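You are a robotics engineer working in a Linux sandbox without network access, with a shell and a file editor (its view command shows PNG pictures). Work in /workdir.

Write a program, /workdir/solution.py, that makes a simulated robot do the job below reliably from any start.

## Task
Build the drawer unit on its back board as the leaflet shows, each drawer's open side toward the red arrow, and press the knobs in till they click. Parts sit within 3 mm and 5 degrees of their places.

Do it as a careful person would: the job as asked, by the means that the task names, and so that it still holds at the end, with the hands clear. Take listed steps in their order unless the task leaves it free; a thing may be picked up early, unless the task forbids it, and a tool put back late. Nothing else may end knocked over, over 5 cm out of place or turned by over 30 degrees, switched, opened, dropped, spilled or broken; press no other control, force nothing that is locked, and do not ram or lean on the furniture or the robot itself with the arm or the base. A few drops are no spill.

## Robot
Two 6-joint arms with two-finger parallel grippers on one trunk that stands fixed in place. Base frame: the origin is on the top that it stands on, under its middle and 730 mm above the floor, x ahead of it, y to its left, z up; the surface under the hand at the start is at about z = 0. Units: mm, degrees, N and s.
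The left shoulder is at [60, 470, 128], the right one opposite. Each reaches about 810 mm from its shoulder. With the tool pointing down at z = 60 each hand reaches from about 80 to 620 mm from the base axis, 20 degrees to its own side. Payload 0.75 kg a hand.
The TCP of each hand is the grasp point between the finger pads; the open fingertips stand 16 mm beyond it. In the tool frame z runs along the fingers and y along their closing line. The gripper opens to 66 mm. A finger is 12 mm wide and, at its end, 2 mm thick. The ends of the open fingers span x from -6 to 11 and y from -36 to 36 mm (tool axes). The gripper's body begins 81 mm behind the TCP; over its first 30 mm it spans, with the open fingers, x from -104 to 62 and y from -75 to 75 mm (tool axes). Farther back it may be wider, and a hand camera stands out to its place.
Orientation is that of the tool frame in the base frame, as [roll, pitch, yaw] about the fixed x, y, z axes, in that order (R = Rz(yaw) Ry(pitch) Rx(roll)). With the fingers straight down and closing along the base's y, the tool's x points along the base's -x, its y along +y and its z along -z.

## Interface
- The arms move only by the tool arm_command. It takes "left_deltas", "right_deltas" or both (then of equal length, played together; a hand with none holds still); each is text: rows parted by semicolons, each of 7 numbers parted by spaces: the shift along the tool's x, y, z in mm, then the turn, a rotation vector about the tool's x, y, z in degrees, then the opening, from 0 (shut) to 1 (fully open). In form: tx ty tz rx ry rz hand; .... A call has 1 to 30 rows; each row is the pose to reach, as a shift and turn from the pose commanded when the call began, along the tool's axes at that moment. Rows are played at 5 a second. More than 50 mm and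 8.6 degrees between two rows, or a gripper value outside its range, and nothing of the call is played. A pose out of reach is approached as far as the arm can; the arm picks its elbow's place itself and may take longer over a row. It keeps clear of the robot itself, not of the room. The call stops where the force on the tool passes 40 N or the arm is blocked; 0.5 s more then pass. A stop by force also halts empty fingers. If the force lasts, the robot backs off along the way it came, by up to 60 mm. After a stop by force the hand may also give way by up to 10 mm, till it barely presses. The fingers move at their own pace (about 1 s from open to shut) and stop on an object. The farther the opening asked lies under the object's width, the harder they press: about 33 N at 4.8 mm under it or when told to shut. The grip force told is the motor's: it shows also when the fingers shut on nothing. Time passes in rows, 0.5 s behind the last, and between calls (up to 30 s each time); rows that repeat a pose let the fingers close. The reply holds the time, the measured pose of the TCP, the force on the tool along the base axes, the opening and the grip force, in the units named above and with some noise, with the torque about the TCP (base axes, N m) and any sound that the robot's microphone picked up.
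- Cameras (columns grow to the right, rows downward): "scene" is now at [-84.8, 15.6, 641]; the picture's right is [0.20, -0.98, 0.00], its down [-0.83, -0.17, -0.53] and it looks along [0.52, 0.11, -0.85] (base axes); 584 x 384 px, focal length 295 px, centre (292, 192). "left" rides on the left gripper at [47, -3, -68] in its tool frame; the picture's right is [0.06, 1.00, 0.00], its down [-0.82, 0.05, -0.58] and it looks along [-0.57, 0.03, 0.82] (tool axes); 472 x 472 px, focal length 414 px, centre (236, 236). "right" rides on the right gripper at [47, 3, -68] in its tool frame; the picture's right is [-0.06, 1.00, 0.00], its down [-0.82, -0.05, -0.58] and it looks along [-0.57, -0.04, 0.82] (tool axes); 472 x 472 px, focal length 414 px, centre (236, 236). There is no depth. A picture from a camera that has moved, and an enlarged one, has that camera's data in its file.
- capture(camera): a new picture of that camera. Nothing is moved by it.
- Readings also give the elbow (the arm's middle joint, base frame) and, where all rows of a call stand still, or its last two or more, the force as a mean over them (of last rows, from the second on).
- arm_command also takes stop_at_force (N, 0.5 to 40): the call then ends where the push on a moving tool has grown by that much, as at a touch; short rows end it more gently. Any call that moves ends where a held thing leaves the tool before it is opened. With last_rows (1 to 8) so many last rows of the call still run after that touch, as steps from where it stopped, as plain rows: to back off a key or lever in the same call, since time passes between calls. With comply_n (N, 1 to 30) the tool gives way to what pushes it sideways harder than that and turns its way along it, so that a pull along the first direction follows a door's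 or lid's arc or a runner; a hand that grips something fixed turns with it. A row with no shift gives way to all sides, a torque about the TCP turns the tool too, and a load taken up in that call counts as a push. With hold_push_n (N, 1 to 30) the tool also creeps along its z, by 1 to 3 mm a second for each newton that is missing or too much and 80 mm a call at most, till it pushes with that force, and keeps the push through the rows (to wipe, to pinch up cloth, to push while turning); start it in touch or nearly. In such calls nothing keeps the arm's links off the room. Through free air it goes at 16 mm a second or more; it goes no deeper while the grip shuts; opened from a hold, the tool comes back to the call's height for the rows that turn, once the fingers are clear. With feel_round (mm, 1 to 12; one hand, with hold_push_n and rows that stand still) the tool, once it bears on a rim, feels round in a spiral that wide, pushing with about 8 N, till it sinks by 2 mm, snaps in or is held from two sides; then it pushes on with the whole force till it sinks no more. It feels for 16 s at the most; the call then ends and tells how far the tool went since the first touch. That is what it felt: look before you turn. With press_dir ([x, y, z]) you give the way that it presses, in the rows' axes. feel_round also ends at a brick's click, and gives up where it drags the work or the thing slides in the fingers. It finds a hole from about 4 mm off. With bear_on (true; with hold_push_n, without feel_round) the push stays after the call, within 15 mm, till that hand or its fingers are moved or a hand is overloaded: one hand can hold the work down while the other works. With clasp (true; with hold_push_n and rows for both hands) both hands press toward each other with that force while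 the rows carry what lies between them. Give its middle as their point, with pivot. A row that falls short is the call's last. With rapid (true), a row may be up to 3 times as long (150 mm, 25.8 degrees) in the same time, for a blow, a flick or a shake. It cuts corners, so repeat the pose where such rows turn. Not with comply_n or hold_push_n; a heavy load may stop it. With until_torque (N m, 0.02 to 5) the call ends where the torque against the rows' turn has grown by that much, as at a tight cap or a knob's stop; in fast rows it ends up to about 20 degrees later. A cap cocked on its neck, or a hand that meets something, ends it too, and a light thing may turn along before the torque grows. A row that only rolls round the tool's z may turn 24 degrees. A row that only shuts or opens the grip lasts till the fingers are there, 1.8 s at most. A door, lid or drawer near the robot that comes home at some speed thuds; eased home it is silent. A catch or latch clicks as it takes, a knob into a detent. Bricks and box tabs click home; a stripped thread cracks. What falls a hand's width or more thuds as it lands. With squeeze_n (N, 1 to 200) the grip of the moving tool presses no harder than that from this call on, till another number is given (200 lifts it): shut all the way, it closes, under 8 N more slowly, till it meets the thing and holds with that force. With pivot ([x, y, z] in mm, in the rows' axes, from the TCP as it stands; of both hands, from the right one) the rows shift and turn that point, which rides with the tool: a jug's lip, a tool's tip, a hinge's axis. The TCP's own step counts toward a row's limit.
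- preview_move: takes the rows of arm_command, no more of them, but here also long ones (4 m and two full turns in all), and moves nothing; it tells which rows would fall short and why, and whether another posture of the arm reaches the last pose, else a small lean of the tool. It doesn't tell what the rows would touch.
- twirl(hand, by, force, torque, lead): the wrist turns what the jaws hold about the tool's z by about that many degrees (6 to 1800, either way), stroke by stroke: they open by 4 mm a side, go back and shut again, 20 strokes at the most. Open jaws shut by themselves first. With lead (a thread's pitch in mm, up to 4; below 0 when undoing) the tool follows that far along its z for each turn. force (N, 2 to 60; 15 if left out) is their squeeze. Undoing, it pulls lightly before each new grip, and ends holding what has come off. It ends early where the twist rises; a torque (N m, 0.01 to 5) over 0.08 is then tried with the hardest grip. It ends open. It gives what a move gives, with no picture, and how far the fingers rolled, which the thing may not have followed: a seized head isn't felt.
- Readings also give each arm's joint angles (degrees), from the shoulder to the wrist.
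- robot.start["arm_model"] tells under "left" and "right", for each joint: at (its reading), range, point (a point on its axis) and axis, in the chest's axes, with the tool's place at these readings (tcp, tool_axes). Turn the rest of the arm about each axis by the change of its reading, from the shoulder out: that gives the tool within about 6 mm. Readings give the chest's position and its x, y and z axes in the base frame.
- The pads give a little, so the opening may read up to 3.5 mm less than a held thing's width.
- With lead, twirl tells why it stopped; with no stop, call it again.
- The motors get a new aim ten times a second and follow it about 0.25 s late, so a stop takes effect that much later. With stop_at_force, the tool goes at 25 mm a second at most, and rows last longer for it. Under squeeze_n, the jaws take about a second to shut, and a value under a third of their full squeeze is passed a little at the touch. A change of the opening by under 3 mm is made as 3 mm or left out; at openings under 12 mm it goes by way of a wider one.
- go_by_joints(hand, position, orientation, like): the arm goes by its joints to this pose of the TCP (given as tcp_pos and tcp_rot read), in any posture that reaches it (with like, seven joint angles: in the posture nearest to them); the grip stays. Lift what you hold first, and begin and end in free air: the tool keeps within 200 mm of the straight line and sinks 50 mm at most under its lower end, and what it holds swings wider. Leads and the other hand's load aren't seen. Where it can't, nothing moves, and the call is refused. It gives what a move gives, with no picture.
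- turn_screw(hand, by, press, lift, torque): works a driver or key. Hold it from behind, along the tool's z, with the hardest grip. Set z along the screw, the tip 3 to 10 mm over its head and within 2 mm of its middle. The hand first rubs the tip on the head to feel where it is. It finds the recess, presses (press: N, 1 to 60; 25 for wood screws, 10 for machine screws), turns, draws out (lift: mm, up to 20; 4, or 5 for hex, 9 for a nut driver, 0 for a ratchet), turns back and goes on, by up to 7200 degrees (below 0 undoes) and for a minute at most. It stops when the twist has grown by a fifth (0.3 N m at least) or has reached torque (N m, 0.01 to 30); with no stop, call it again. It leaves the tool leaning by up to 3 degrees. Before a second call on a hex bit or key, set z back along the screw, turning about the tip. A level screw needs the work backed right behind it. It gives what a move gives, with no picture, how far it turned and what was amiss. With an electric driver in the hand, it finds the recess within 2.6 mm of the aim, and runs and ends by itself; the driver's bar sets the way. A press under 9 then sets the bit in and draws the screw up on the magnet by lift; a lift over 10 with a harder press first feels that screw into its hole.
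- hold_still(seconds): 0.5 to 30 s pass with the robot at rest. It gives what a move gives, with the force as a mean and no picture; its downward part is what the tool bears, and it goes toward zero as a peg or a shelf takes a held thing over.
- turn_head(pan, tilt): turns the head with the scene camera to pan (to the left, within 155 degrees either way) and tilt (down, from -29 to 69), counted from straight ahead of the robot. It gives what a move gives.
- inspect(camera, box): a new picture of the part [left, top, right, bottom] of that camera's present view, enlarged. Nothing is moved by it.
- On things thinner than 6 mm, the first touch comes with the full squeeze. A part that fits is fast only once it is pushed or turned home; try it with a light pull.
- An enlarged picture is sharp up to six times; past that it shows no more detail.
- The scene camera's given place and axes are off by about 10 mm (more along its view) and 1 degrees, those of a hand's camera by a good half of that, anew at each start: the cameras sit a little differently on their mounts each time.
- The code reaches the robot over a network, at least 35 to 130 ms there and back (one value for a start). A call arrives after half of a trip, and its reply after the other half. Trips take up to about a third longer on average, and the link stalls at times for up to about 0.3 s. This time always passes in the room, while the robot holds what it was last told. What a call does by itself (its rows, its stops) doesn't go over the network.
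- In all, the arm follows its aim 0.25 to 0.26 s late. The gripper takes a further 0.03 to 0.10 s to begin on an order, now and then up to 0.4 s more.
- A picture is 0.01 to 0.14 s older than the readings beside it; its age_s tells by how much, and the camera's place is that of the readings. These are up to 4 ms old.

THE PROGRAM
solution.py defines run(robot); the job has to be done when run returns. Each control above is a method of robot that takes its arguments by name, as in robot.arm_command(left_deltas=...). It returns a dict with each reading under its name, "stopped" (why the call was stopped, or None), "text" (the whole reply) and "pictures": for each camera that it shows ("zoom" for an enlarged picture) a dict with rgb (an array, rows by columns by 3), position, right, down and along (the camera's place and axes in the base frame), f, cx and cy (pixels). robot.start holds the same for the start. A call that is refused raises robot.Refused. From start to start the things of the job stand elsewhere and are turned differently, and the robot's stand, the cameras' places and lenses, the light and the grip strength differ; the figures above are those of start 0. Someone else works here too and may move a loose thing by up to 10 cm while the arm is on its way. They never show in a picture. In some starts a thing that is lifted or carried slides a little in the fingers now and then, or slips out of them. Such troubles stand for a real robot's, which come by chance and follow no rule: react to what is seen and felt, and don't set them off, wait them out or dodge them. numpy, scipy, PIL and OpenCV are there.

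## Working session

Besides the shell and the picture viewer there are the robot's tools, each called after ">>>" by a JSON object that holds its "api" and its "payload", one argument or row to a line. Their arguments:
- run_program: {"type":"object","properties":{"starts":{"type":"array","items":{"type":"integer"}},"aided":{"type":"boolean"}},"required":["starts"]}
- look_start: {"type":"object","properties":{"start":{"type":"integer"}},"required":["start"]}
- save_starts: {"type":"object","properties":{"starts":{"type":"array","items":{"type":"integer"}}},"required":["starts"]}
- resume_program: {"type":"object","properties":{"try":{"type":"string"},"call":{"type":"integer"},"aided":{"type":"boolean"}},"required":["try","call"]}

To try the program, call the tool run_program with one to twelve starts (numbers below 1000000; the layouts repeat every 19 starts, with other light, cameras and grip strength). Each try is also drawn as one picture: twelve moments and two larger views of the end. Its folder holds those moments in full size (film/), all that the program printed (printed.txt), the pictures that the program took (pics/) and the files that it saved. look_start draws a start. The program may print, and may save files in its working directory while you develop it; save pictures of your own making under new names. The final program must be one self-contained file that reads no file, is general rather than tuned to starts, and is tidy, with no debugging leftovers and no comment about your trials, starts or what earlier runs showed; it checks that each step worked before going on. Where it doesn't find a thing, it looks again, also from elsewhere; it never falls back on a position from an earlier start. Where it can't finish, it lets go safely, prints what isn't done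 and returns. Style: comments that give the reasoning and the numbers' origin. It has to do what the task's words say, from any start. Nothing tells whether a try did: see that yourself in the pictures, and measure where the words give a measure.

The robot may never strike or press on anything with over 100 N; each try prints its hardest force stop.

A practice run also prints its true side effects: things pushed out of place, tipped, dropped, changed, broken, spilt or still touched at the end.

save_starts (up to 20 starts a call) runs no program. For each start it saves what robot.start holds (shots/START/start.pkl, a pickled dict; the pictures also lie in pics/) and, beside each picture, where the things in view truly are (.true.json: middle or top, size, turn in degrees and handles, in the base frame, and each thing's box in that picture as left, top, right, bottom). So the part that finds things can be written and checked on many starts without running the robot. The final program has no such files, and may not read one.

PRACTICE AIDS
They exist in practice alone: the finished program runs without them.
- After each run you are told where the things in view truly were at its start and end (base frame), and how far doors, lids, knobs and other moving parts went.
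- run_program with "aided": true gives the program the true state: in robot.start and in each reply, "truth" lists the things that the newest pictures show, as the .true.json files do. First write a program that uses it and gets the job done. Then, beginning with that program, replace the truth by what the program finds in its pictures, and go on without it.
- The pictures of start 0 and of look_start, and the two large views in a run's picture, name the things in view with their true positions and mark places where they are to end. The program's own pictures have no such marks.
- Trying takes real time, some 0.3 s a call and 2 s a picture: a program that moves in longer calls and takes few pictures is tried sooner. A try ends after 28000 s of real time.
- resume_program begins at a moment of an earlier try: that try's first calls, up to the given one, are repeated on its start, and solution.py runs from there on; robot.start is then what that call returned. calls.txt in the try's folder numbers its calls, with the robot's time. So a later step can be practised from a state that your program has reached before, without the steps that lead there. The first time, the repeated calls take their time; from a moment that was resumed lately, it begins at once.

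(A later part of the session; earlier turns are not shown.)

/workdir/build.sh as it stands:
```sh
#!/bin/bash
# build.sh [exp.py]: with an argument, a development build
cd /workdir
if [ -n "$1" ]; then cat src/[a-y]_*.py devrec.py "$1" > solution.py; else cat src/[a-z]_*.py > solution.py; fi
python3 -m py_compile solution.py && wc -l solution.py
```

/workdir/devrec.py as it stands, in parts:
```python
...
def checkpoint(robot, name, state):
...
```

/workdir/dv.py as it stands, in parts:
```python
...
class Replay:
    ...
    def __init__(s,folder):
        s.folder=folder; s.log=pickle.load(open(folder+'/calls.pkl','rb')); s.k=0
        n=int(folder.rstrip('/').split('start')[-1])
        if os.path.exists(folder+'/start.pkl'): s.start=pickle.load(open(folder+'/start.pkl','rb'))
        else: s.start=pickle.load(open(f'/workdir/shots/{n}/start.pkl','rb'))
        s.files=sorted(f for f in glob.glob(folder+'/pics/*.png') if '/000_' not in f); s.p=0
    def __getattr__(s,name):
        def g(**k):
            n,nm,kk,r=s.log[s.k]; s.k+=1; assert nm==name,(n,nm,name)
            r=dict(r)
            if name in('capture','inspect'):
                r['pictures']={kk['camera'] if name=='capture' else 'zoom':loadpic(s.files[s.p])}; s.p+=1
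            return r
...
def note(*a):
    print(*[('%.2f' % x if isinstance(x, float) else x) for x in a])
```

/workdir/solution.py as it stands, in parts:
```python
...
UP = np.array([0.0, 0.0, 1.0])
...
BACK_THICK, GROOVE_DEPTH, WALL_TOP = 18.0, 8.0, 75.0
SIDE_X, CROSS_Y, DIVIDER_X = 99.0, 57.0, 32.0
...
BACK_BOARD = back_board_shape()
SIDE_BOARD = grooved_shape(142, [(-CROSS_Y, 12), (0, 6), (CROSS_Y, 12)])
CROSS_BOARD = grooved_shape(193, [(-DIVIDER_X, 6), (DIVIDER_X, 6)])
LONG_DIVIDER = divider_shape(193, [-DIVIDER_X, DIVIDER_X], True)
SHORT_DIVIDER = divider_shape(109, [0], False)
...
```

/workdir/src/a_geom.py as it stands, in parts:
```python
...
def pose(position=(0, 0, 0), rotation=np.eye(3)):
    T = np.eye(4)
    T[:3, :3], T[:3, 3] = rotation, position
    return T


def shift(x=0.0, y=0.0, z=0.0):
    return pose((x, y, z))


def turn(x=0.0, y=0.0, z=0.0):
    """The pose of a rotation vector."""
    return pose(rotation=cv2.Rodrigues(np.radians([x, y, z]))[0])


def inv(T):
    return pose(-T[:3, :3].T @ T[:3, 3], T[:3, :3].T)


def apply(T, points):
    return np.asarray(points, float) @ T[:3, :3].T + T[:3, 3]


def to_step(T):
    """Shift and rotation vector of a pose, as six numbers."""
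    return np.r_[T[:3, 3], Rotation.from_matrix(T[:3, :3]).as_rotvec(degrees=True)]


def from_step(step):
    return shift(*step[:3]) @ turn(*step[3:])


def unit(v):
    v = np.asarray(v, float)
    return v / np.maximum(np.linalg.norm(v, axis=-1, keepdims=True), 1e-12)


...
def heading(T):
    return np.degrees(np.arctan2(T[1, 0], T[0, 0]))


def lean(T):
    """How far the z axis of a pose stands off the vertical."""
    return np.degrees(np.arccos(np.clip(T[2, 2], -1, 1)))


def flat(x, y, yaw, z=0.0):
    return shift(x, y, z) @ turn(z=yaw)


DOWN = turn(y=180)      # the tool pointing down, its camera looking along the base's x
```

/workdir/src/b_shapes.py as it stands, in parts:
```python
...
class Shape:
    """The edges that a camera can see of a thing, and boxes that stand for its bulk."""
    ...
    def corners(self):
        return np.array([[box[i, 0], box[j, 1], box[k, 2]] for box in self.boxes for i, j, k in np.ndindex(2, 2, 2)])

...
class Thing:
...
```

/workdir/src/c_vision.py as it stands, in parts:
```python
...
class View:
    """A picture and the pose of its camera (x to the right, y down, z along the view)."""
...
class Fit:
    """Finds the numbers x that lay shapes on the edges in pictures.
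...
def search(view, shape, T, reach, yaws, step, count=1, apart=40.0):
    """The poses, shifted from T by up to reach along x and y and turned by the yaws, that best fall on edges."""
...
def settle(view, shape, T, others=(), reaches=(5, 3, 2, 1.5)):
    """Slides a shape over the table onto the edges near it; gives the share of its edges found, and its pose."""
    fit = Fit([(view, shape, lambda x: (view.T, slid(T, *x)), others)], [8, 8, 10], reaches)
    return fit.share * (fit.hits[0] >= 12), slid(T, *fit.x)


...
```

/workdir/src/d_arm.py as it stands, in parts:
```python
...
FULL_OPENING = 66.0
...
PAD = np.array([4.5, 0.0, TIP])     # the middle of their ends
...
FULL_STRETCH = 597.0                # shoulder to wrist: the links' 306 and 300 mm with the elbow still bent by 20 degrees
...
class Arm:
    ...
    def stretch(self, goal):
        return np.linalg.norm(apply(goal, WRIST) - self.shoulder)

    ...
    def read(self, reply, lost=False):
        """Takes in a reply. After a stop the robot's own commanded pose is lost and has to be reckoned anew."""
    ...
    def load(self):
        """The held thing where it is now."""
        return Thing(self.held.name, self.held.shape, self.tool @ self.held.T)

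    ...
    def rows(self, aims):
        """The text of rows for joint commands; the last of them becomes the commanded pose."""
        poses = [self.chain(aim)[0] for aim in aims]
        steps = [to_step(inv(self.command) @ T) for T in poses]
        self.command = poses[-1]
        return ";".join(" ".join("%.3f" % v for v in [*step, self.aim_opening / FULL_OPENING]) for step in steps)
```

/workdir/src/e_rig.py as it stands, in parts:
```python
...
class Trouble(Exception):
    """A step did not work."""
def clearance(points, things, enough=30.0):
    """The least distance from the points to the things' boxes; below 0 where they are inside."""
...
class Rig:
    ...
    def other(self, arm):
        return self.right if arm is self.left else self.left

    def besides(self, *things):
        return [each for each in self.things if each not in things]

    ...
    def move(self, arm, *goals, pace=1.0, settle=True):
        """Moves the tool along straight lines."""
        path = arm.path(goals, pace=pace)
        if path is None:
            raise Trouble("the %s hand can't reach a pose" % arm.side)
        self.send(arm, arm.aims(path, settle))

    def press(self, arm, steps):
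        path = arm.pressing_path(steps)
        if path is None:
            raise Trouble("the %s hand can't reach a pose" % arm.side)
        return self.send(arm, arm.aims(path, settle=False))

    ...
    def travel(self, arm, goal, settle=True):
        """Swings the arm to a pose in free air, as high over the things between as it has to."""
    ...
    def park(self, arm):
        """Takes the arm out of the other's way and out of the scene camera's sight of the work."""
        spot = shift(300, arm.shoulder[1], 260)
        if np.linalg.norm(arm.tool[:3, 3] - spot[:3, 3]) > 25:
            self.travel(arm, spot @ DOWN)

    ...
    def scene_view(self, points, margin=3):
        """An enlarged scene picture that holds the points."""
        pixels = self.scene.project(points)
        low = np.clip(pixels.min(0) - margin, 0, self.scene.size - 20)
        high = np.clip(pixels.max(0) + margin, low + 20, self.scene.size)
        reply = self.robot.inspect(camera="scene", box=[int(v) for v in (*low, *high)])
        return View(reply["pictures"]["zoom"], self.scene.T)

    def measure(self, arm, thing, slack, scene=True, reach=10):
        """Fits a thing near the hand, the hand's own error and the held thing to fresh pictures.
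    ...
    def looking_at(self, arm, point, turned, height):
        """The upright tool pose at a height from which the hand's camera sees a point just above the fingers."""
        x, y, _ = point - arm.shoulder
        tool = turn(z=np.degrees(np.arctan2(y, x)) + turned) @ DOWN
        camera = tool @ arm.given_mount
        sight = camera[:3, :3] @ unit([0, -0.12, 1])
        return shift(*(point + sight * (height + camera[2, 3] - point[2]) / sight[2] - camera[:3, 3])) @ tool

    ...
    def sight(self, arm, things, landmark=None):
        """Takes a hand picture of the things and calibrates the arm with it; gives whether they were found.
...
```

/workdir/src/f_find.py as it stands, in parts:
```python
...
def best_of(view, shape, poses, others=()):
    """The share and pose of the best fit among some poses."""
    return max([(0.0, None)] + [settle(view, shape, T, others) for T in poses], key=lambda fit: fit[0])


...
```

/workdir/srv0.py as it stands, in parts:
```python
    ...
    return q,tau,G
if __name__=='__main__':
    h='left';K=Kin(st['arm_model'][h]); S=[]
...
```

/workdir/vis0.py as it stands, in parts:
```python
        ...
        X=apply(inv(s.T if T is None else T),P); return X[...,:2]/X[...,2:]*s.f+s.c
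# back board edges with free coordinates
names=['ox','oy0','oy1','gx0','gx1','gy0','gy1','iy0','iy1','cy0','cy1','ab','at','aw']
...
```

```bash
cd /workdir && cat > src/g_kinds.py <<'E'


# ---------------------------------------------------------------- how each kind of part is held and put in
class Kind:
    """A kind of part that goes straight down into a slot or cell with half a millimetre of play.

    The arm is good to about 1 mm only. So the part is leant until one lower corner leads, that corner is dipped
    well inside the opening and drawn against its walls, and the part is righted about it while the walls guide it.
    An entry row is: that corner's shift along and across the part (from its place, outward) and its height over the
    rim; the roll and pitch; how far the other end trails across; the push along, across and up in N; where the push
    acts (1 at the corner, -1 at the other end); and the rows of time that the step takes.
    """

    def __init__(self, shape, half, top, rim, entry, sides=(1, -1), offsets=(0, 15, -15), ledge=None, depth=24):
        self.shape, self.half, self.top, self.rim, self.entry, self.ledge = shape, half, top, rim, entry, ledge
        self.corners = [np.array([i * half[0], j * half[1], 0]) for i in (1, -1) for j in sides]
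        self.width = 2 * shape.corners()[:, 1].max()
        self.opening = min(self.width + 18, FULL_OPENING)
        # Grips from above across the part's y. Leaning the hand lengthens the arm's reach, so it is allowed at a cost.
        self.grips = sorted(((0.4 * abs(tilt) + 0.3 * (abs(x) - abs(offsets[0])),
                              shift(x, 0, top - depth) @ turn(y=tilt) @ turn(z=flip) @ DOWN @ shift(*-PAD))
                             for tilt in range(-40, 41, 10) for x in offsets for flip in (0, 180)), key=lambda g: g[0])

    def step(self, target, corner, along, across, up, roll=0, pitch=0, trail=0, push=(0, 0, 0), where=0, rows=1):
        """The part's pose for an entry row, with the push, its point and the rows."""
        i, j = np.sign(corner[:2])
        T = target @ shift(*(corner + [i * along, j * across, self.rim + up])) \
            @ turn(z=i * j * np.degrees(trail / (2 * self.half[0]))) @ turn(y=i * pitch) @ turn(x=-j * roll) @ shift(*-corner)
        return T, target[:3, :3] @ (np.array(push) * [i, j, 1]), apply(T, corner * [where, 1, 1]), rows


# Rolled by 12 degrees, a 12 mm board wedges 3.6 mm deep in its groove, with both lower edges under the rim.
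GROOVE_ENTRY = [(-5, -4.5, 5, 12, 4, 0, (0, 0, 0), 1, 3),
                (-5, -4, -1.5, 12, 4, 0, (0, 0, -1), 1, 3),
                (-4, 0, -3, 10, 4, 0, (0, 1.5, -2), 1, 3),
                (-3, 0, -4, 0, 4, 0, (0, 1.5, -2), 1, 5),
                (0, 0, -4, 0, 3.5, 0, (1.3, 1.5, -2), 1, 3),
                (0, 0, -5, 0, 0, 0, (1.3, 1, -2), 1, 5),
                (0, 0, -8, 0, 0, 0, (0.5, 0, -3), 0, 3),
                (0, 0, -8, 0, 0, 0, (0, 0, -3), 0, 2)]


def notch_entry(half, roll, pitch, out, push):
    """Into two notches, one end after the other; between them the leading end goes `out` and presses by `push`."""
    aside = 0.75 * half + 0.3
    return [(-1.6, -aside, 5, roll, pitch, 0, (0, 0, 0), 1, 3),
            (-1.6, -aside, -1.5, roll, pitch, 0, (0, 0, -1), 1, 3),
            (-1.6, 0, -2.7, roll, pitch, 0, (0, 1, -1.5), 1, 3),
            (out, 0, -2.7, roll, pitch * 0.6, aside * 0.7, (push, 0.7, -1.5), 1, 3),
            (out, 0, -2.7, roll, 0.3, aside * 0.7, (push, 0.7, -2), 0.3, 3),
            (out, 0, -2.7, roll, -0.2, 0, (push, 1.3, -2.5), -0.3, 3),
            (out, 0, -4, 0, 0, 0, (push, 1, -2.5), 0, 6),
            (0, 0, -7, 0, 0, 0, (0, 0, -2), 0, 3)]


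CELL_ENTRY = [(-2.5, -2.5, 5, 7, 6, 0, (0, 0, 0), 1, 3),
              (-2.5, -2.5, -3, 7, 6, 0, (0, 0, -0.5), 1, 3),
              (0, 0, -5, 7, 6, 0, (0.8, 0.8, -1), 1, 4),
              (0, 0, -6, 0, 0, 0, (0.7, 0.7, -1.5), 1, 5),
              (0.5, 0.5, -9, 0, 0, 0, (0, 0, -1), 0, 3)]

# The side boards lead with their outer edge, whose groove wall is unbroken. A side board leans outward at a
# touch, so what goes between them is shifted by a third of the notch's depth; the cross boards stand fast.
KINDS = {"side board": Kind(SIDE_BOARD, (71, 6), 83, GROOVE_DEPTH, GROOVE_ENTRY, sides=(-1,)),
         "cross board": Kind(CROSS_BOARD, (96.5, 6), 83, 83, notch_entry(6, 12, 3, 1.4, 0), sides=(1,), ledge=GROOVE_DEPTH),
         "long divider": Kind(LONG_DIVIDER, (96.5, 3), 75, WALL_TOP, notch_entry(3, 15, 3, 1.4, 0)),
         "short divider": Kind(SHORT_DIVIDER, (54.5, 3), 75, WALL_TOP, notch_entry(3, 15, 5, 0, 1),
                               offsets=(26, -26), ledge=37.25),
         "drawer": Kind(DRAWER, (28.5, 23.5), FRONT_TOP, WALL_TOP, CELL_ENTRY, offsets=(0,), depth=10)}

# The leaflet's steps 2 to 5, and its cells: each place with the ways round in which a part may take it.
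BOARD_PLACES = [("side board", [flat(s * SIDE_X, 0, 90 * s, -GROOVE_DEPTH)]) for s in (1, -1)] \
    + [("cross board", [flat(0, s * CROSS_Y, 90 + 90 * s, -GROOVE_DEPTH)]) for s in (1, -1)] \
    + [("long divider", [flat(0, 0, yaw) for yaw in (0, 180)])] \
    + [("short divider", [flat(s * DIVIDER_X, 0, yaw) for yaw in (90, -90)]) for s in (1, -1)]
CELLS = [("dark" if (column + row) % 2 == 0 else "pale", shift(64 * (column - 1), 27 - 54 * row))
         for row in (0, 1) for column in (0, 1, 2)]
E
cat > src/h_job.py <<'E'


# ---------------------------------------------------------------- the job
TALLEST = BACK_THICK + FRONT_TOP        # a drawer's front in the unit; the knobs apart, nothing stands higher
ON_TABLE = (8, 8, 0, 0, 0, 8)           # how far a loose thing may be from where it was last seen
UNIT_SLACK = (1.5, 1.5, 0, 0, 0, 0.6)   # the back board lies loose, and creeps a little under the work


def region(x, y, z=(0, 110)):
    return np.array([[i, j, k] for i in x for j in y for k in z], float)


def raised(T, points, height):
    """The pose straight above T at which none of the points lies under that height."""
    return shift(z=max(0.0, height - apply(T, points)[:, 2].min())) @ T


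class Job(Rig):
    def __init__(self, robot):
        super().__init__(robot)
        self.unit, self.placed = None, []

    def named(self, name):
        return [thing for thing in self.things if thing.name == name]

    # ---- getting ready
    def prepare(self):
        self.scene = View(self.robot.turn_head(pan=0, tilt=58)["pictures"].get("scene")
                          or self.robot.capture(camera="scene")["pictures"]["scene"])
        for arm in self.arms[::-1]:
            self.park(arm)
        self.scene = View(self.robot.capture(camera="scene")["pictures"]["scene"])
        self.find_back_board()
        self.find_fixtures()
        self.find_drawers()
        self.calibrate_left()

    def find_back_board(self):
        """Finds the back board, and by its known size the scene camera's true height and lean."""
        for T in search(self.scene, BACK_BOARD, flat(290, 50, 0, BACK_THICK), (240, 380), np.arange(0, 360, 6), 7, count=3):
            view = self.scene_view(apply(T, BACK_BOARD.corners()), margin=12)
            T = settle(view, BACK_BOARD, T, reaches=(16, 12, 8, 5))[1]
            fit = Fit([(view, BACK_BOARD, lambda x: (view.T @ from_step(x), T), ())], [10, 10, 20, 1.5, 1.5, 1.5],
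                      (10, 7, 4, 2.5, 1.5))
            note('back board', fit.share, T[:2, 3], heading(T), fit.x)
            if fit.share > 0.75:
                self.scene.T = view.T @ from_step(fit.x)
                self.unit = Thing("unit", BACK_BOARD, T)
                self.things.append(self.unit)
                return
        raise Trouble("the back board isn't to be seen")

    def find_fixtures(self):
        for name, shape, T, reach in (("rack", RACK, shift(330, 330), (150, 270)),
                                      ("leaflet", LEAFLET, shift(520, 50) @ LEAFLET_LEAN, (90, 280)),
                                      ("tray", TRAY, shift(330, -420), (120, 220)),
                                      ("strip", STRIP, shift(330, -250), (120, 220))):
            poses = search(self.scene, shape, T, reach, np.arange(-9, 9.1, 1.5), 4, count=3, apart=15)
            share, T = best_of(self.scene, shape, poses)
            note(name, share, T[:2, 3], heading(T))
            if share > 0.5:
                self.things.append(Thing(name, shape, T))

    def find_drawers(self):
        self.things = self.besides(*self.named("drawer"))
        view = self.scene_view(region((60, 570), (-330, 200), (0, 90)))
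        drawers = find_drawers(view, (300, -50), (300, 330), list(self.things))
        note('drawers', [(d.T[:2, 3].round(), round(heading(d.T)), round(float(d.shade), 2)) for d in drawers])
        self.things += drawers

    def calibrate_left(self):
        """The left arm looks at the back board from three sides and at the rack; the scene is then tied to what it saw."""
        arm, (rack,) = self.left, self.named("rack")
        before = self.unit.T
        for turned in (0, 60, -60, 30, -30, 90, -90):
            tool = self.looking_at(arm, apply(self.unit.T, [0, 12, 0]), turned, 170)
            if len(arm.sightings) < 3 and arm.reach(tool) is not None and self.room(arm, tool, FULL_OPENING) > 25:
                self.travel(arm, tool)
                self.sight(arm, [self.unit], self.unit)
        if len(arm.sightings) < 2:
            raise Trouble("the left hand doesn't find the back board")
        rack.T = self.unit.T @ inv(before) @ rack.T
        self.travel(arm, self.looking_at(arm, apply(rack.T, [40, 0, 60]), 0, 200))
        self.sight(arm, [rack], rack)
        for each in self.besides(self.unit, rack, *self.named("pole")) + [self.scene]:
            each.T = self.unit.T @ inv(before) @ each.T
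        note('anchor', to_step(self.unit.T @ inv(before)), 'rack', rack.T[:2, 3])
        self.things = self.besides(rack) + [Thing(name, shape, rack.T @ T) for (name, shape), T in zip(RACK_ORDER, RACK_PLACES)]

    def calibrate_right(self):
        """The right arm looks from three sides at things whose places the scene camera has given."""
        arm, things = self.right, self.named("drawer") + self.named("strip") + self.named("tray")
        middle = np.mean([thing.T[:3, 3] for thing in things[:-1]], axis=0) + [0, -30, 40]
        for turned in (0, 60, -60, 30, -30, 90, -90):
            tool = self.looking_at(arm, middle, turned, 200)
            if len(arm.sightings) < 3 and arm.reach(tool) is not None and self.room(arm, tool, FULL_OPENING) > 25:
                self.travel(arm, tool)
                self.sight(arm, things)
        if len(arm.sightings) < 2:
            raise Trouble("the right hand doesn't find the drawers")

    # ---- planning
    def effort(self, arm, tools, opening, skip=()):
        """How awkward the worst of some tool poses is: near full stretch, near the wrist's stop or near things."""
        if max(arm.stretch(tool) for tool in tools) > FULL_STRETCH - 4:
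            return np.inf
        worst = 0.0
        for tool in tools:
            q = arm.reach(tool)
            room = -1 if q is None or abs(q[5]) > 160 else self.room(arm, tool, opening, skip=skip)
            if room < 1:
                return np.inf
            worst = max(worst, 0.4 * max(0, arm.stretch(tool) - 540) + 4 * max(0, 6 - room))
        return worst

    def lifted(self, T, shape):
        """A thing's pose straight above T, clear of all that stands on the table."""
        top = max(apply(thing.T, thing.shape.corners())[:, 2].max() for thing in self.things
                  if thing.name not in ("pole", "leaflet"))
        return raised(T, shape.corners(), top + 14)

    def above(self, tool):
        return raised(tool, [PAD], TALLEST + 20)

    def pick_effort(self, arm, kind, T, grip):
        return self.effort(arm, [T @ grip, self.lifted(T, kind.shape) @ grip], kind.opening)

    def put_effort(self, arm, kind, grip, places):
        """The least effort to put a part that is held so into one of the places, with that place and leading corner."""
        ways = []
        for place in places:
            target = self.unit.T @ place
            seated = self.effort(arm, [shift(z=14 * (kind.shape is DRAWER)) @ target @ grip], kind.width + 8)
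            for corner in kind.corners if seated < np.inf else ():
                first = kind.step(target, corner, *kind.entry[0])[0]
                tools = [first @ grip, self.lifted(first, kind.shape) @ grip, kind.step(target, corner, 0, 0, 0)[0] @ grip]
                ways.append((max(seated, self.effort(arm, tools, kind.width)), place, corner))
        return min(ways + [(np.inf, None, None)], key=lambda way: way[0])

    def plan(self, arm, kind, T, rest):
        """The cheapest grip on a part at T, with its cost; rest(grip) is the effort of what is to follow."""
        best = np.inf, None
        for cost, grip in kind.grips:
            cost += self.pick_effort(arm, kind, T, grip) if cost < best[0] else 0
            cost += rest(grip) if cost < best[0] else 0
            best = min(best, (cost, grip), key=lambda way: way[0])
        return best

    # ---- taking and letting go
    def take(self, arm, thing, kind, grip):
        self.park(self.other(arm))
        arm.aim_opening = kind.opening
        self.travel(arm, self.above(thing.T @ grip))
        slack = ON_TABLE if thing.shape is DRAWER else (3, 1, 0, 1, 0, 0.6)
        if self.measure(arm, thing, slack, scene=False, reach=13).min() < 0.6:
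            raise Trouble("a %s isn't where it was" % thing.name)
        tool = thing.T @ grip
        self.move(arm, shift(z=25) @ tool, tool, pace=0.4)
        note('  at grip', to_step(inv(tool) @ arm.tool))
        if arm.tool[2, 3] > tool[2, 3] + 5:
            raise Trouble("the fingers landed on something")
        between = inv(arm.tool) @ thing.T
        self.grip(arm, 0)
        note('  width', arm.opening)
        if not -4 < arm.opening - kind.width < 2:
            raise Trouble("the fingers didn't close on the %s" % thing.name)
        # The pads centre the thing between them and square it to them; its place along them stays.
        step = to_step(between @ grip) * [1, 0, 1, 0, 1, 0]
        arm.held = Thing(thing.name, thing.shape, from_step(step) @ inv(grip))
        self.things.remove(thing)
        self.move(arm, shift(z=22) @ arm.tool, pace=0.3, settle=False)
        self.move(arm, self.lifted(thing.T, thing.shape) @ grip, pace=0.8, settle=False)

    def let_go(self, arm, opening):
        self.grip(arm, opening, rows=4)
        arm.held = None
        self.move(arm, shift(z=25) @ arm.tool, self.above(shift(z=26) @ arm.tool), pace=0.6)

    # ---- putting a part in
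    def height(self, arm, kind, place):
        """How high the held part's highest lower corner is over its seat."""
        return max(apply(inv(self.unit.T @ place) @ arm.load.T, [corner, -corner])[:, 2].max() for corner in kind.corners)

    def play(self, arm, kind, place, corner, rows):
        steps = [kind.step(self.unit.T @ place, corner, *row) for row in rows]
        self.press(arm, [(T @ inv(arm.held.T), *rest) for T, *rest in steps])
        note('  played', to_step(inv(self.unit.T @ place) @ arm.load.T), arm.force)

    def check(self, arm, place):
        if self.measure(arm, self.unit, UNIT_SLACK).min() < 0.6:
            raise Trouble("the unit or the held part isn't where it should be")
        note('  off', to_step(inv(self.unit.T @ place) @ arm.load.T))

    def insert(self, arm, kind, places):
        effort, place, corner = self.put_effort(arm, kind, inv(arm.held.T), places)
        note('insert', arm.held.name, effort, corner)
        if effort == np.inf:
            raise Trouble("the %s can't be brought to its place" % arm.held.name)

        def over(height):
            return shift(z=height) @ kind.step(self.unit.T @ place, corner, *kind.entry[0])[0]

        self.travel(arm, self.lifted(over(0), kind.shape) @ inv(arm.held.T), settle=False)
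        for attempt in range(4):
            self.move(arm, over(9) @ inv(arm.held.T), pace=0.8 if attempt == 0 else 0.3)
            self.check(arm, place)
            self.play(arm, kind, place, corner, kind.entry)
            self.check(arm, place)
            if self.height(arm, kind, place) < kind.rim - 3.5:
                break
            self.move(arm, shift(z=12) @ arm.tool, pace=0.2, settle=False)
        else:
            raise Trouble("the %s doesn't go in" % arm.held.name)
        self.lower(arm, kind, place, corner)
        shape = arm.held.shape
        self.let_go(arm, kind.width + 8)
        self.placed.append((kind, place))
        self.unit.shape = Shape().add(self.unit.shape).add(shape, place)

    def lower(self, arm, kind, place, corner):
        def at(height, push=(0, 0, -1), rows=1):
            return 0, 0, height - kind.rim, 0, 0, 0, push, 0, rows

        if kind.shape is DRAWER:
            self.play(arm, kind, place, corner, [at(12, (0, 0, 0), 10), at(12, (0, 0, 0), 2)])
            self.check(arm, place)
            return
        for goal in ([kind.ledge - 5] if kind.ledge else []) + [0]:
            for attempt in range(4):
                way = self.height(arm, kind, place) - goal
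                if attempt == 0 and way > 1:
                    self.play(arm, kind, place, corner, [at(goal + 8, rows=int(way / 7) + 1)] * int(way > 10) + [at(goal, rows=4), at(goal, rows=2)])
                elif way > 1.2:
                    self.play(arm, kind, place, corner, [at(goal + 2, (x, y, -1), 2) for x, y in
                                                         ((0, 1.5), (0, -1.5), (1.5, 0), (-1.5, 0), (0, 1.5), (0, -1.5))] + [at(goal, rows=3)])
                else:
                    break
                self.check(arm, place)
                if self.height(arm, kind, place) < goal + (2.5 if goal else 1.2):
                    break
            else:
                raise Trouble("the %s sticks" % arm.held.name)

    def add_board(self, name, places):
        arm, kind = self.left, KINDS[name]
        ways = [(*self.plan(arm, kind, thing.T, lambda grip: self.put_effort(arm, kind, grip, places)[0]), thing)
                for thing in self.named(name)]
        cost, grip, thing = min(ways, key=lambda way: way[0])
        note('take', name, cost, grip is not None and to_step(inv(DOWN) @ grip), 't', self.robot.t)
        if grip is None:
            raise Trouble("the %s is out of reach" % name)
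        self.take(arm, thing, kind, grip)
        self.insert(arm, kind, places)
E
cat > exp.py <<'E'
def go(robot):
    job=Job(robot); job.prepare(); checkpoint(robot,'ready',job)
    for k,(name,places) in enumerate(BOARD_PLACES):
        job.add_board(name,places); checkpoint(robot,'b%d'%k,job)
    job.park(job.left); job.scene_view(apply(job.unit.T,job.unit.shape.corners()))
E
cat > t.py <<'E'
from dv import *
L=pickle.load(open('tmp/layouts.pkl','rb'))
class R: pass
def world(n):
    r=R(); r.start=pickle.load(open(f'shots/{n}/start.pkl','rb')); r.t=0; j=Job(r); th=L[n]
    b=[t for t in th if 'back' in t['name']][0]; j.unit=Thing('unit',BACK_BOARD,flat(*b['centre'][:2],b['yaw'],18)@shift(y=-12.5)); j.things.append(j.unit)
    ry=[t for t in th if 'divider' in t['name'] or 'side' in t['name']][0]['centre'][1]
    j.things+=[Thing(a,s,shift(330,ry)@T) for (a,s),T in zip(RACK_ORDER,RACK_PLACES)]
    for t in th:
        if 'drawer' in t['name']: d=Thing('drawer',DRAWER,flat(*t['centre'][:2],t['yaw'])); d.shade=.4 if 'dark' in t['name'] else 1; j.things.append(d)
    j.things+=[Thing('strip',STRIP,shift(335,ry-600)),Thing('tray',TRAY,shift(330,ry-760)),Thing('leaflet',LEAFLET,shift(490,b['centre'][1]+20)@LEAFLET_LEAN)]
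    for a in j.arms: a.q=a.reach(shift(300,a.shoulder[1],260)@DOWN)
    return j
if __name__=='__main__':
  for n in range(19):
    j=world(n); t=time.time(); out=[]
    for name,places in BOARD_PLACES:
        kind=KINDS[name]; arm=j.left
        cost,grip,thing=min([(*j.plan(arm,kind,th.T,lambda g:j.put_effort(arm,kind,g,places)[0]),th) for th in j.named(name)],key=lambda w:w[0])
        out.append('%.0f/%s'%(cost,grip is not None and int(round(180-lean(grip)))))
        j.things.remove(thing); j.unit.shape=Shape().add(j.unit.shape).add(kind.shape,places[0])
    print(n,out,'%.1fs'%(time.time()-t))
E
cp t.py tw.py; python3 t.py
```

```text
0 ['9/0', '0/0', '7/0', '0/0', '0/0', '0/0', '0/0'] 0.7s
1 ['7/0', '0/0', '7/0', '0/0', '0/0', '0/0', '0/0'] 0.5s
2 ['42/10', '0/0', '7/0', '0/0', '0/0', '0/0', '0/0'] 1.2s
3 ['47/20', '0/0', '7/0', '0/0', '0/0', '0/0', '0/0'] 1.1s
4 ['7/0', '4/10', '8/0', '0/0', '0/0', '0/0', '0/0'] 0.6s
5 ['7/0', '4/10', '7/0', '0/0', '0/0', '0/0', '0/0'] 0.5s
6 ['20/10', '0/0', '7/0', '0/0', '0/0', '0/0', '0/0'] 1.1s
7 ['29/10', '0/0', '7/0', '0/0', '0/0', '0/0', '0/0'] 1.3s
8 ['7/0', '0/0', '7/0', '0/0', '0/0', '0/0', '0/0'] 0.5s
9 ['7/0', '0/0', '7/0', '0/0', '0/0', '0/0', '0/0'] 0.5s
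10 ['18/10', '4/10', '7/0', '0/0', '0/0', '0/0', '0/0'] 1.1s
11 ['24/0', '0/0', '7/0', '0/0', '0/0', '0/0', '0/0'] 1.4s
12 ['7/0', '0/0', '7/0', '0/0', '0/0', '0/0', '0/0'] 0.5s
13 ['7/0', '0/0', '7/0', '0/0', '0/0', '0/0', '0/0'] 0.5s
14 ['10/0', '20/40', '7/0', '6/0', '0/0', '0/0', '0/0'] 1.2s
15 ['inf/False', '0/0', '17/10', '2/0', '4/10', '10/10', '0/0'] 2.5s
16 ['inf/False', '0/0', '16/10', '2/0', '3/0', '8/0', '0/0'] 2.3s
17 ['26/0', '0/0', '7/0', '0/0', '0/0', '0/0', '0/0'] 1.2s
18 ['7/0', '0/0', '7/0', '0/0', '0/0', '0/0', '0/0'] 0.5s
```

```bash
cd /workdir && python3 - <<'E'
s=open('src/g_kinds.py').read()
s=s.replace("GROOVE_ENTRY, sides=(-1,)),","GROOVE_ENTRY, offsets=(0, 20, -20, 40, -40)),")
s=s.replace("offsets=(0, 15, -15), ledge","offsets=(0, 20, -20), ledge")
s=s.replace('''# The side boards lead with their outer edge, whose groove wall is unbroken. A side board leans outward at a
# touch, so what goes between them is shifted by a third of the notch's depth; the cross boards stand fast.''','''# A side board leans outward at a touch, so what goes between the two is shifted by a third of a notch's depth;
# the cross boards stand fast. These lead with their inner edge, since a push outward would tip a side board.''')
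open('src/g_kinds.py','w').write(s)
s=open('src/h_job.py').read()
a=s.index("    def lifted("); b=s.index("    def put_effort(")
s=s[:a]+'''    def lifted(self, arm, T, shape, grip):
        """The tool pose that holds a thing over T, clear of all on the table; leant toward the arm if its reach needs it."""
        top = max(apply(thing.T, thing.shape.corners())[:, 2].max() for thing in self.things
                  if thing.name not in ("pole", "leaflet"))
        axis = unit(np.cross(UP, arm.shoulder - T[:3, 3]))
        for tilt in range(0, 26, 5):
            tool = raised(pose(T[:3, 3], (turn(*axis * tilt) @ T)[:3, :3]), shape.corners(), top + 14) @ grip
            if arm.stretch(tool) < FULL_STRETCH - 20:
                break
        return tool

    def above(self, tool):
        return raised(tool, [PAD], TALLEST + 20)

    def pick_effort(self, arm, kind, T, grip):
        return self.effort(arm, [T @ grip, self.above(T @ grip), self.lifted(arm, T, kind.shape, grip)], kind.opening)

'''+s[b:]
s=s.replace("tools = [first @ grip, self.lifted(first, kind.shape) @ grip, kind.step","tools = [shift(z=9) @ first @ grip, self.lifted(arm, first, kind.shape, grip), kind.step")
s=s.replace("self.lifted(thing.T, thing.shape) @ grip","self.lifted(arm, thing.T, thing.shape, grip)")
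s=s.replace("self.lifted(over(0), kind.shape) @ inv(arm.held.T)","self.lifted(arm, over(0), kind.shape, inv(arm.held.T))")
s=s.replace("            seated = self.effort(arm, [shift(z=14 * (kind.shape is DRAWER)) @ target @ grip], kind.width + 8)","            seated = self.effort(arm, [shift(z=20 * (kind.shape is DRAWER)) @ target @ grip], kind.width + 8)")
s+='''
    def spots(self, thing):
        """Free places on the table for a drawer, those that both arms reach best first."""
        ring = np.array([[42 * np.cos(a), 42 * np.sin(a), z] for a in np.arange(12) * np.pi / 6 for z in (5, 85)])
        spots = [np.array([x, y, 0]) for x in range(100, 480, 25) for y in range(-200, 260, 25)]
        spots.sort(key=lambda spot: max(np.linalg.norm(spot - arm.shoulder) for arm in self.arms))
        others = self.besides(thing)
        return [spot for spot in spots if clearance(spot + np.r_[ring, ring / [2, 2, 1]], others) > 15][:40]

    def plan_drawer(self, drawers, place):
        """The cheapest way to a cell: (cost, arm, drawer, grip, spot). With a spot, the other arm goes on from there."""
        kind, best = KINDS["drawer"], (np.inf, None, None, None, None)

        @lru_cache(maxsize=None)
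        def put(arm, k):
            return self.put_effort(arm, kind, kind.grips[k][1], [place])[0]

        def direct(arm, T):
            return self.plan(arm, kind, T, lambda grip: put(arm, [g is grip for _, g in kind.grips].index(True)))

        for arm in self.arms:
            for drawer in drawers:
                cost, grip = direct(arm, drawer.T)
                best = min(best, (cost, arm, drawer, grip, None), key=lambda way: way[0])
        # Going by way of a spot is worth it only where the straight way is very awkward.
        for arm in self.arms[::-1] if best[0] > 35 else ():
            cost, drawer = min([(self.plan(arm, kind, each.T, lambda grip: 0)[0], each) for each in drawers], key=lambda way: way[0])
            tries = [flat(*spot[:2], yaw) for spot in self.spots(drawer) for yaw in (0, 45, 90, 135)] if cost < np.inf else []
            others, self.things = self.things, self.besides(drawer)
            onward = sorted([(direct(self.other(arm), spot)[0], k) for k, spot in enumerate(tries)])
            self.things = others
            for later, k in onward:
                if 30 + later + cost < best[0]:
                    first, grip = self.plan(arm, kind, drawer.T, lambda grip: self.pick_effort(arm, kind, tries[k], grip))
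                    best = min(best, (30 + later + first, arm, drawer, grip, tries[k]), key=lambda way: way[0])
        return best
'''
open('src/h_job.py','w').write(s)
E
cat > t.py <<'E'
from tw import *
for n in range(19):
    j=world(n); t=time.time(); out=[]
    for name,places in BOARD_PLACES:
        kind=KINDS[name]; arm=j.left
        if n in(2,3,14,15,16):
          cost,grip,thing=min([(*j.plan(arm,kind,th.T,lambda g:j.put_effort(arm,kind,g,places)[0]),th) for th in j.named(name)],key=lambda w:w[0])
          out.append('%.0f/%s'%(cost,grip is not None and '%d/%d'%(round(180-lean(grip)),grip[0,3])))
        else: thing=j.named(name)[0]
        j.things.remove(thing); j.unit.shape=Shape().add(j.unit.shape).add(kind.shape,places[0])
    if out: print(n,out,'%.1fs'%(time.time()-t))
    out=[]; t=time.time()
    for col,place in CELLS:
        cost,arm,d,grip,spot=j.plan_drawer([d for d in j.named('drawer') if (d.shade<.68)==(col=='dark')],place)
        out.append('%.0f'%cost+(' %s t%d %s'%(arm.side[0],round(180-lean(grip)),'' if spot is None else '%d,%d'%tuple(spot[:2,3])) if arm else ''))
        if d: j.things.remove(d)
        j.unit.shape=Shape().add(j.unit.shape).add(DRAWER,place)
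    print(n,out,'%.1fs'%(time.time()-t),flush=True)
E
timeout 570 python3 t.py
```

```text
0 ['10 l t10 ', '6 l t10 ', '22 l t40 ', '13 l t30 ', '24 l t30 ', '33 l t40 '] 1.9s
1 ['12 l t30 ', '10 l t20 ', '12 l t30 ', '16 l t20 ', '46 r t0 125,-50', '39 r t0 175,-50'] 25.8s
2 ['7/0/4', '0/0/4', '7/0/4', '0/0/4', '0/0/4', '0/0/30', '0/0/30'] 0.7s
2 ['22 l t30 ', '16 l t40 ', '8 r t20 ', '17 l t10 ', '12 r t30 ', '8 r t20 '] 1.9s
3 ['7/0/-4', '0/0/4', '7/0/4', '0/0/4', '0/0/4', '0/0/30', '0/0/30'] 0.7s
3 ['21 l t10 ', '0 l t0 ', '22 r t40 ', '18 l t30 ', '23 r t40 ', '14 r t30 '] 2.1s
4 ['40 l t20 ', '17 l t10 ', '25 r t40 ', '36 r t0 125,-25', '36 r t0 125,-25', '30 l t40 '] 51.9s
5 ['8 l t20 ', '12 l t30 ', '12 l t30 ', '38 r t0 125,-50', '35 r t40 ', '58 r t40 150,-50'] 23.3s
6 ['12 l t30 ', '12 l t30 ', '15 l t20 ', '37 r t0 125,-25', '56 r t20 150,-25', '50 r t40 100,75'] 20.7s
7 ['12 l t30 ', '0 l t0 ', '15 r t30 ', '24 l t40 ', '16 l t20 ', '26 r t20 '] 1.6s
8 ['8 l t20 ', '9 l t20 ', '25 l t40 ', '25 l t40 ', '41 r t0 125,-25', '37 r t0 125,-25'] 13.3s
9 ['28 l t20 ', '12 l t30 ', '20 l t40 ', '23 l t30 ', '43 r t10 175,-50', '31 l t40 '] 7.9s
10 ['24 l t40 ', '12 l t30 ', '41 r t0 150,-50', '27 l t30 ', '40 r t0 125,-50', '32 r t30 '] 23.9s
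11 ['12 l t30 ', '12 l t20 ', '12 r t30 ', '19 l t30 ', '17 r t40 ', '12 r t30 '] 2.1s
12 ['4 l t0 ', '0 l t0 ', '6 l t10 ', '12 l t30 ', '27 l t30 ', '12 l t30 '] 1.7s
13 ['12 l t30 ', '9 l t20 ', '30 l t40 ', '26 l t40 ', '47 r t0 125,-25', '27 l t40 '] 10.5s
14 ['7/0/-4', '8/20/-1', '7/0/4', '6/0/-4', '0/0/4', '0/0/30', '0/0/30'] 0.8s
14 ['25 l t20 ', '22 l t20 ', '30 r t40 ', '17 r t10 ', '28 r t0 ', '12 r t30 '] 1.7s
15 ['40/10/-18', '0/0/4', '19/10/-1', '2/0/-4', '3/0/4', '10/10/-24', '0/0/30'] 3.5s
15 ['12 r t30 ', '8 r t20 ', '0 r t0 ', '19 r t30 ', '7 r t10 ', '8 r t0 '] 1.4s
16 ['38/10/-7', '0/0/4', '16/10/-1', '2/0/4', '3/0/4', '8/0/30', '0/0/30'] 3.3s
16 ['20 r t40 ', '12 r t30 ', '8 r t20 ', '17 r t40 ', '8 r t20 ', '8 r t20 '] 1.7s
17 ['12 l t30 ', '4 l t10 ', '16 l t40 ', '31 l t40 ', '32 r t40 ', '17 r t40 '] 1.9s
18 ['8 l t20 ', '8 l t20 ', '16 l t40 ', '17 l t40 ', '49 r t10 150,-25', '28 l t40 '] 12.0s
```

```bash
cd /workdir && python3 - <<'E'
s=open('src/h_job.py').read()
a=s.index('        self.scene = View(self.robot.turn_head'); b=s.index("        for arm in self.arms[::-1]:\n            self.park")
s=s[:a]+"        self.robot.turn_head(pan=0, tilt=58)\n"+s[b:]
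open('src/h_job.py','w').write(s)
E
./build.sh exp.py
```

```text
1416 solution.py
```

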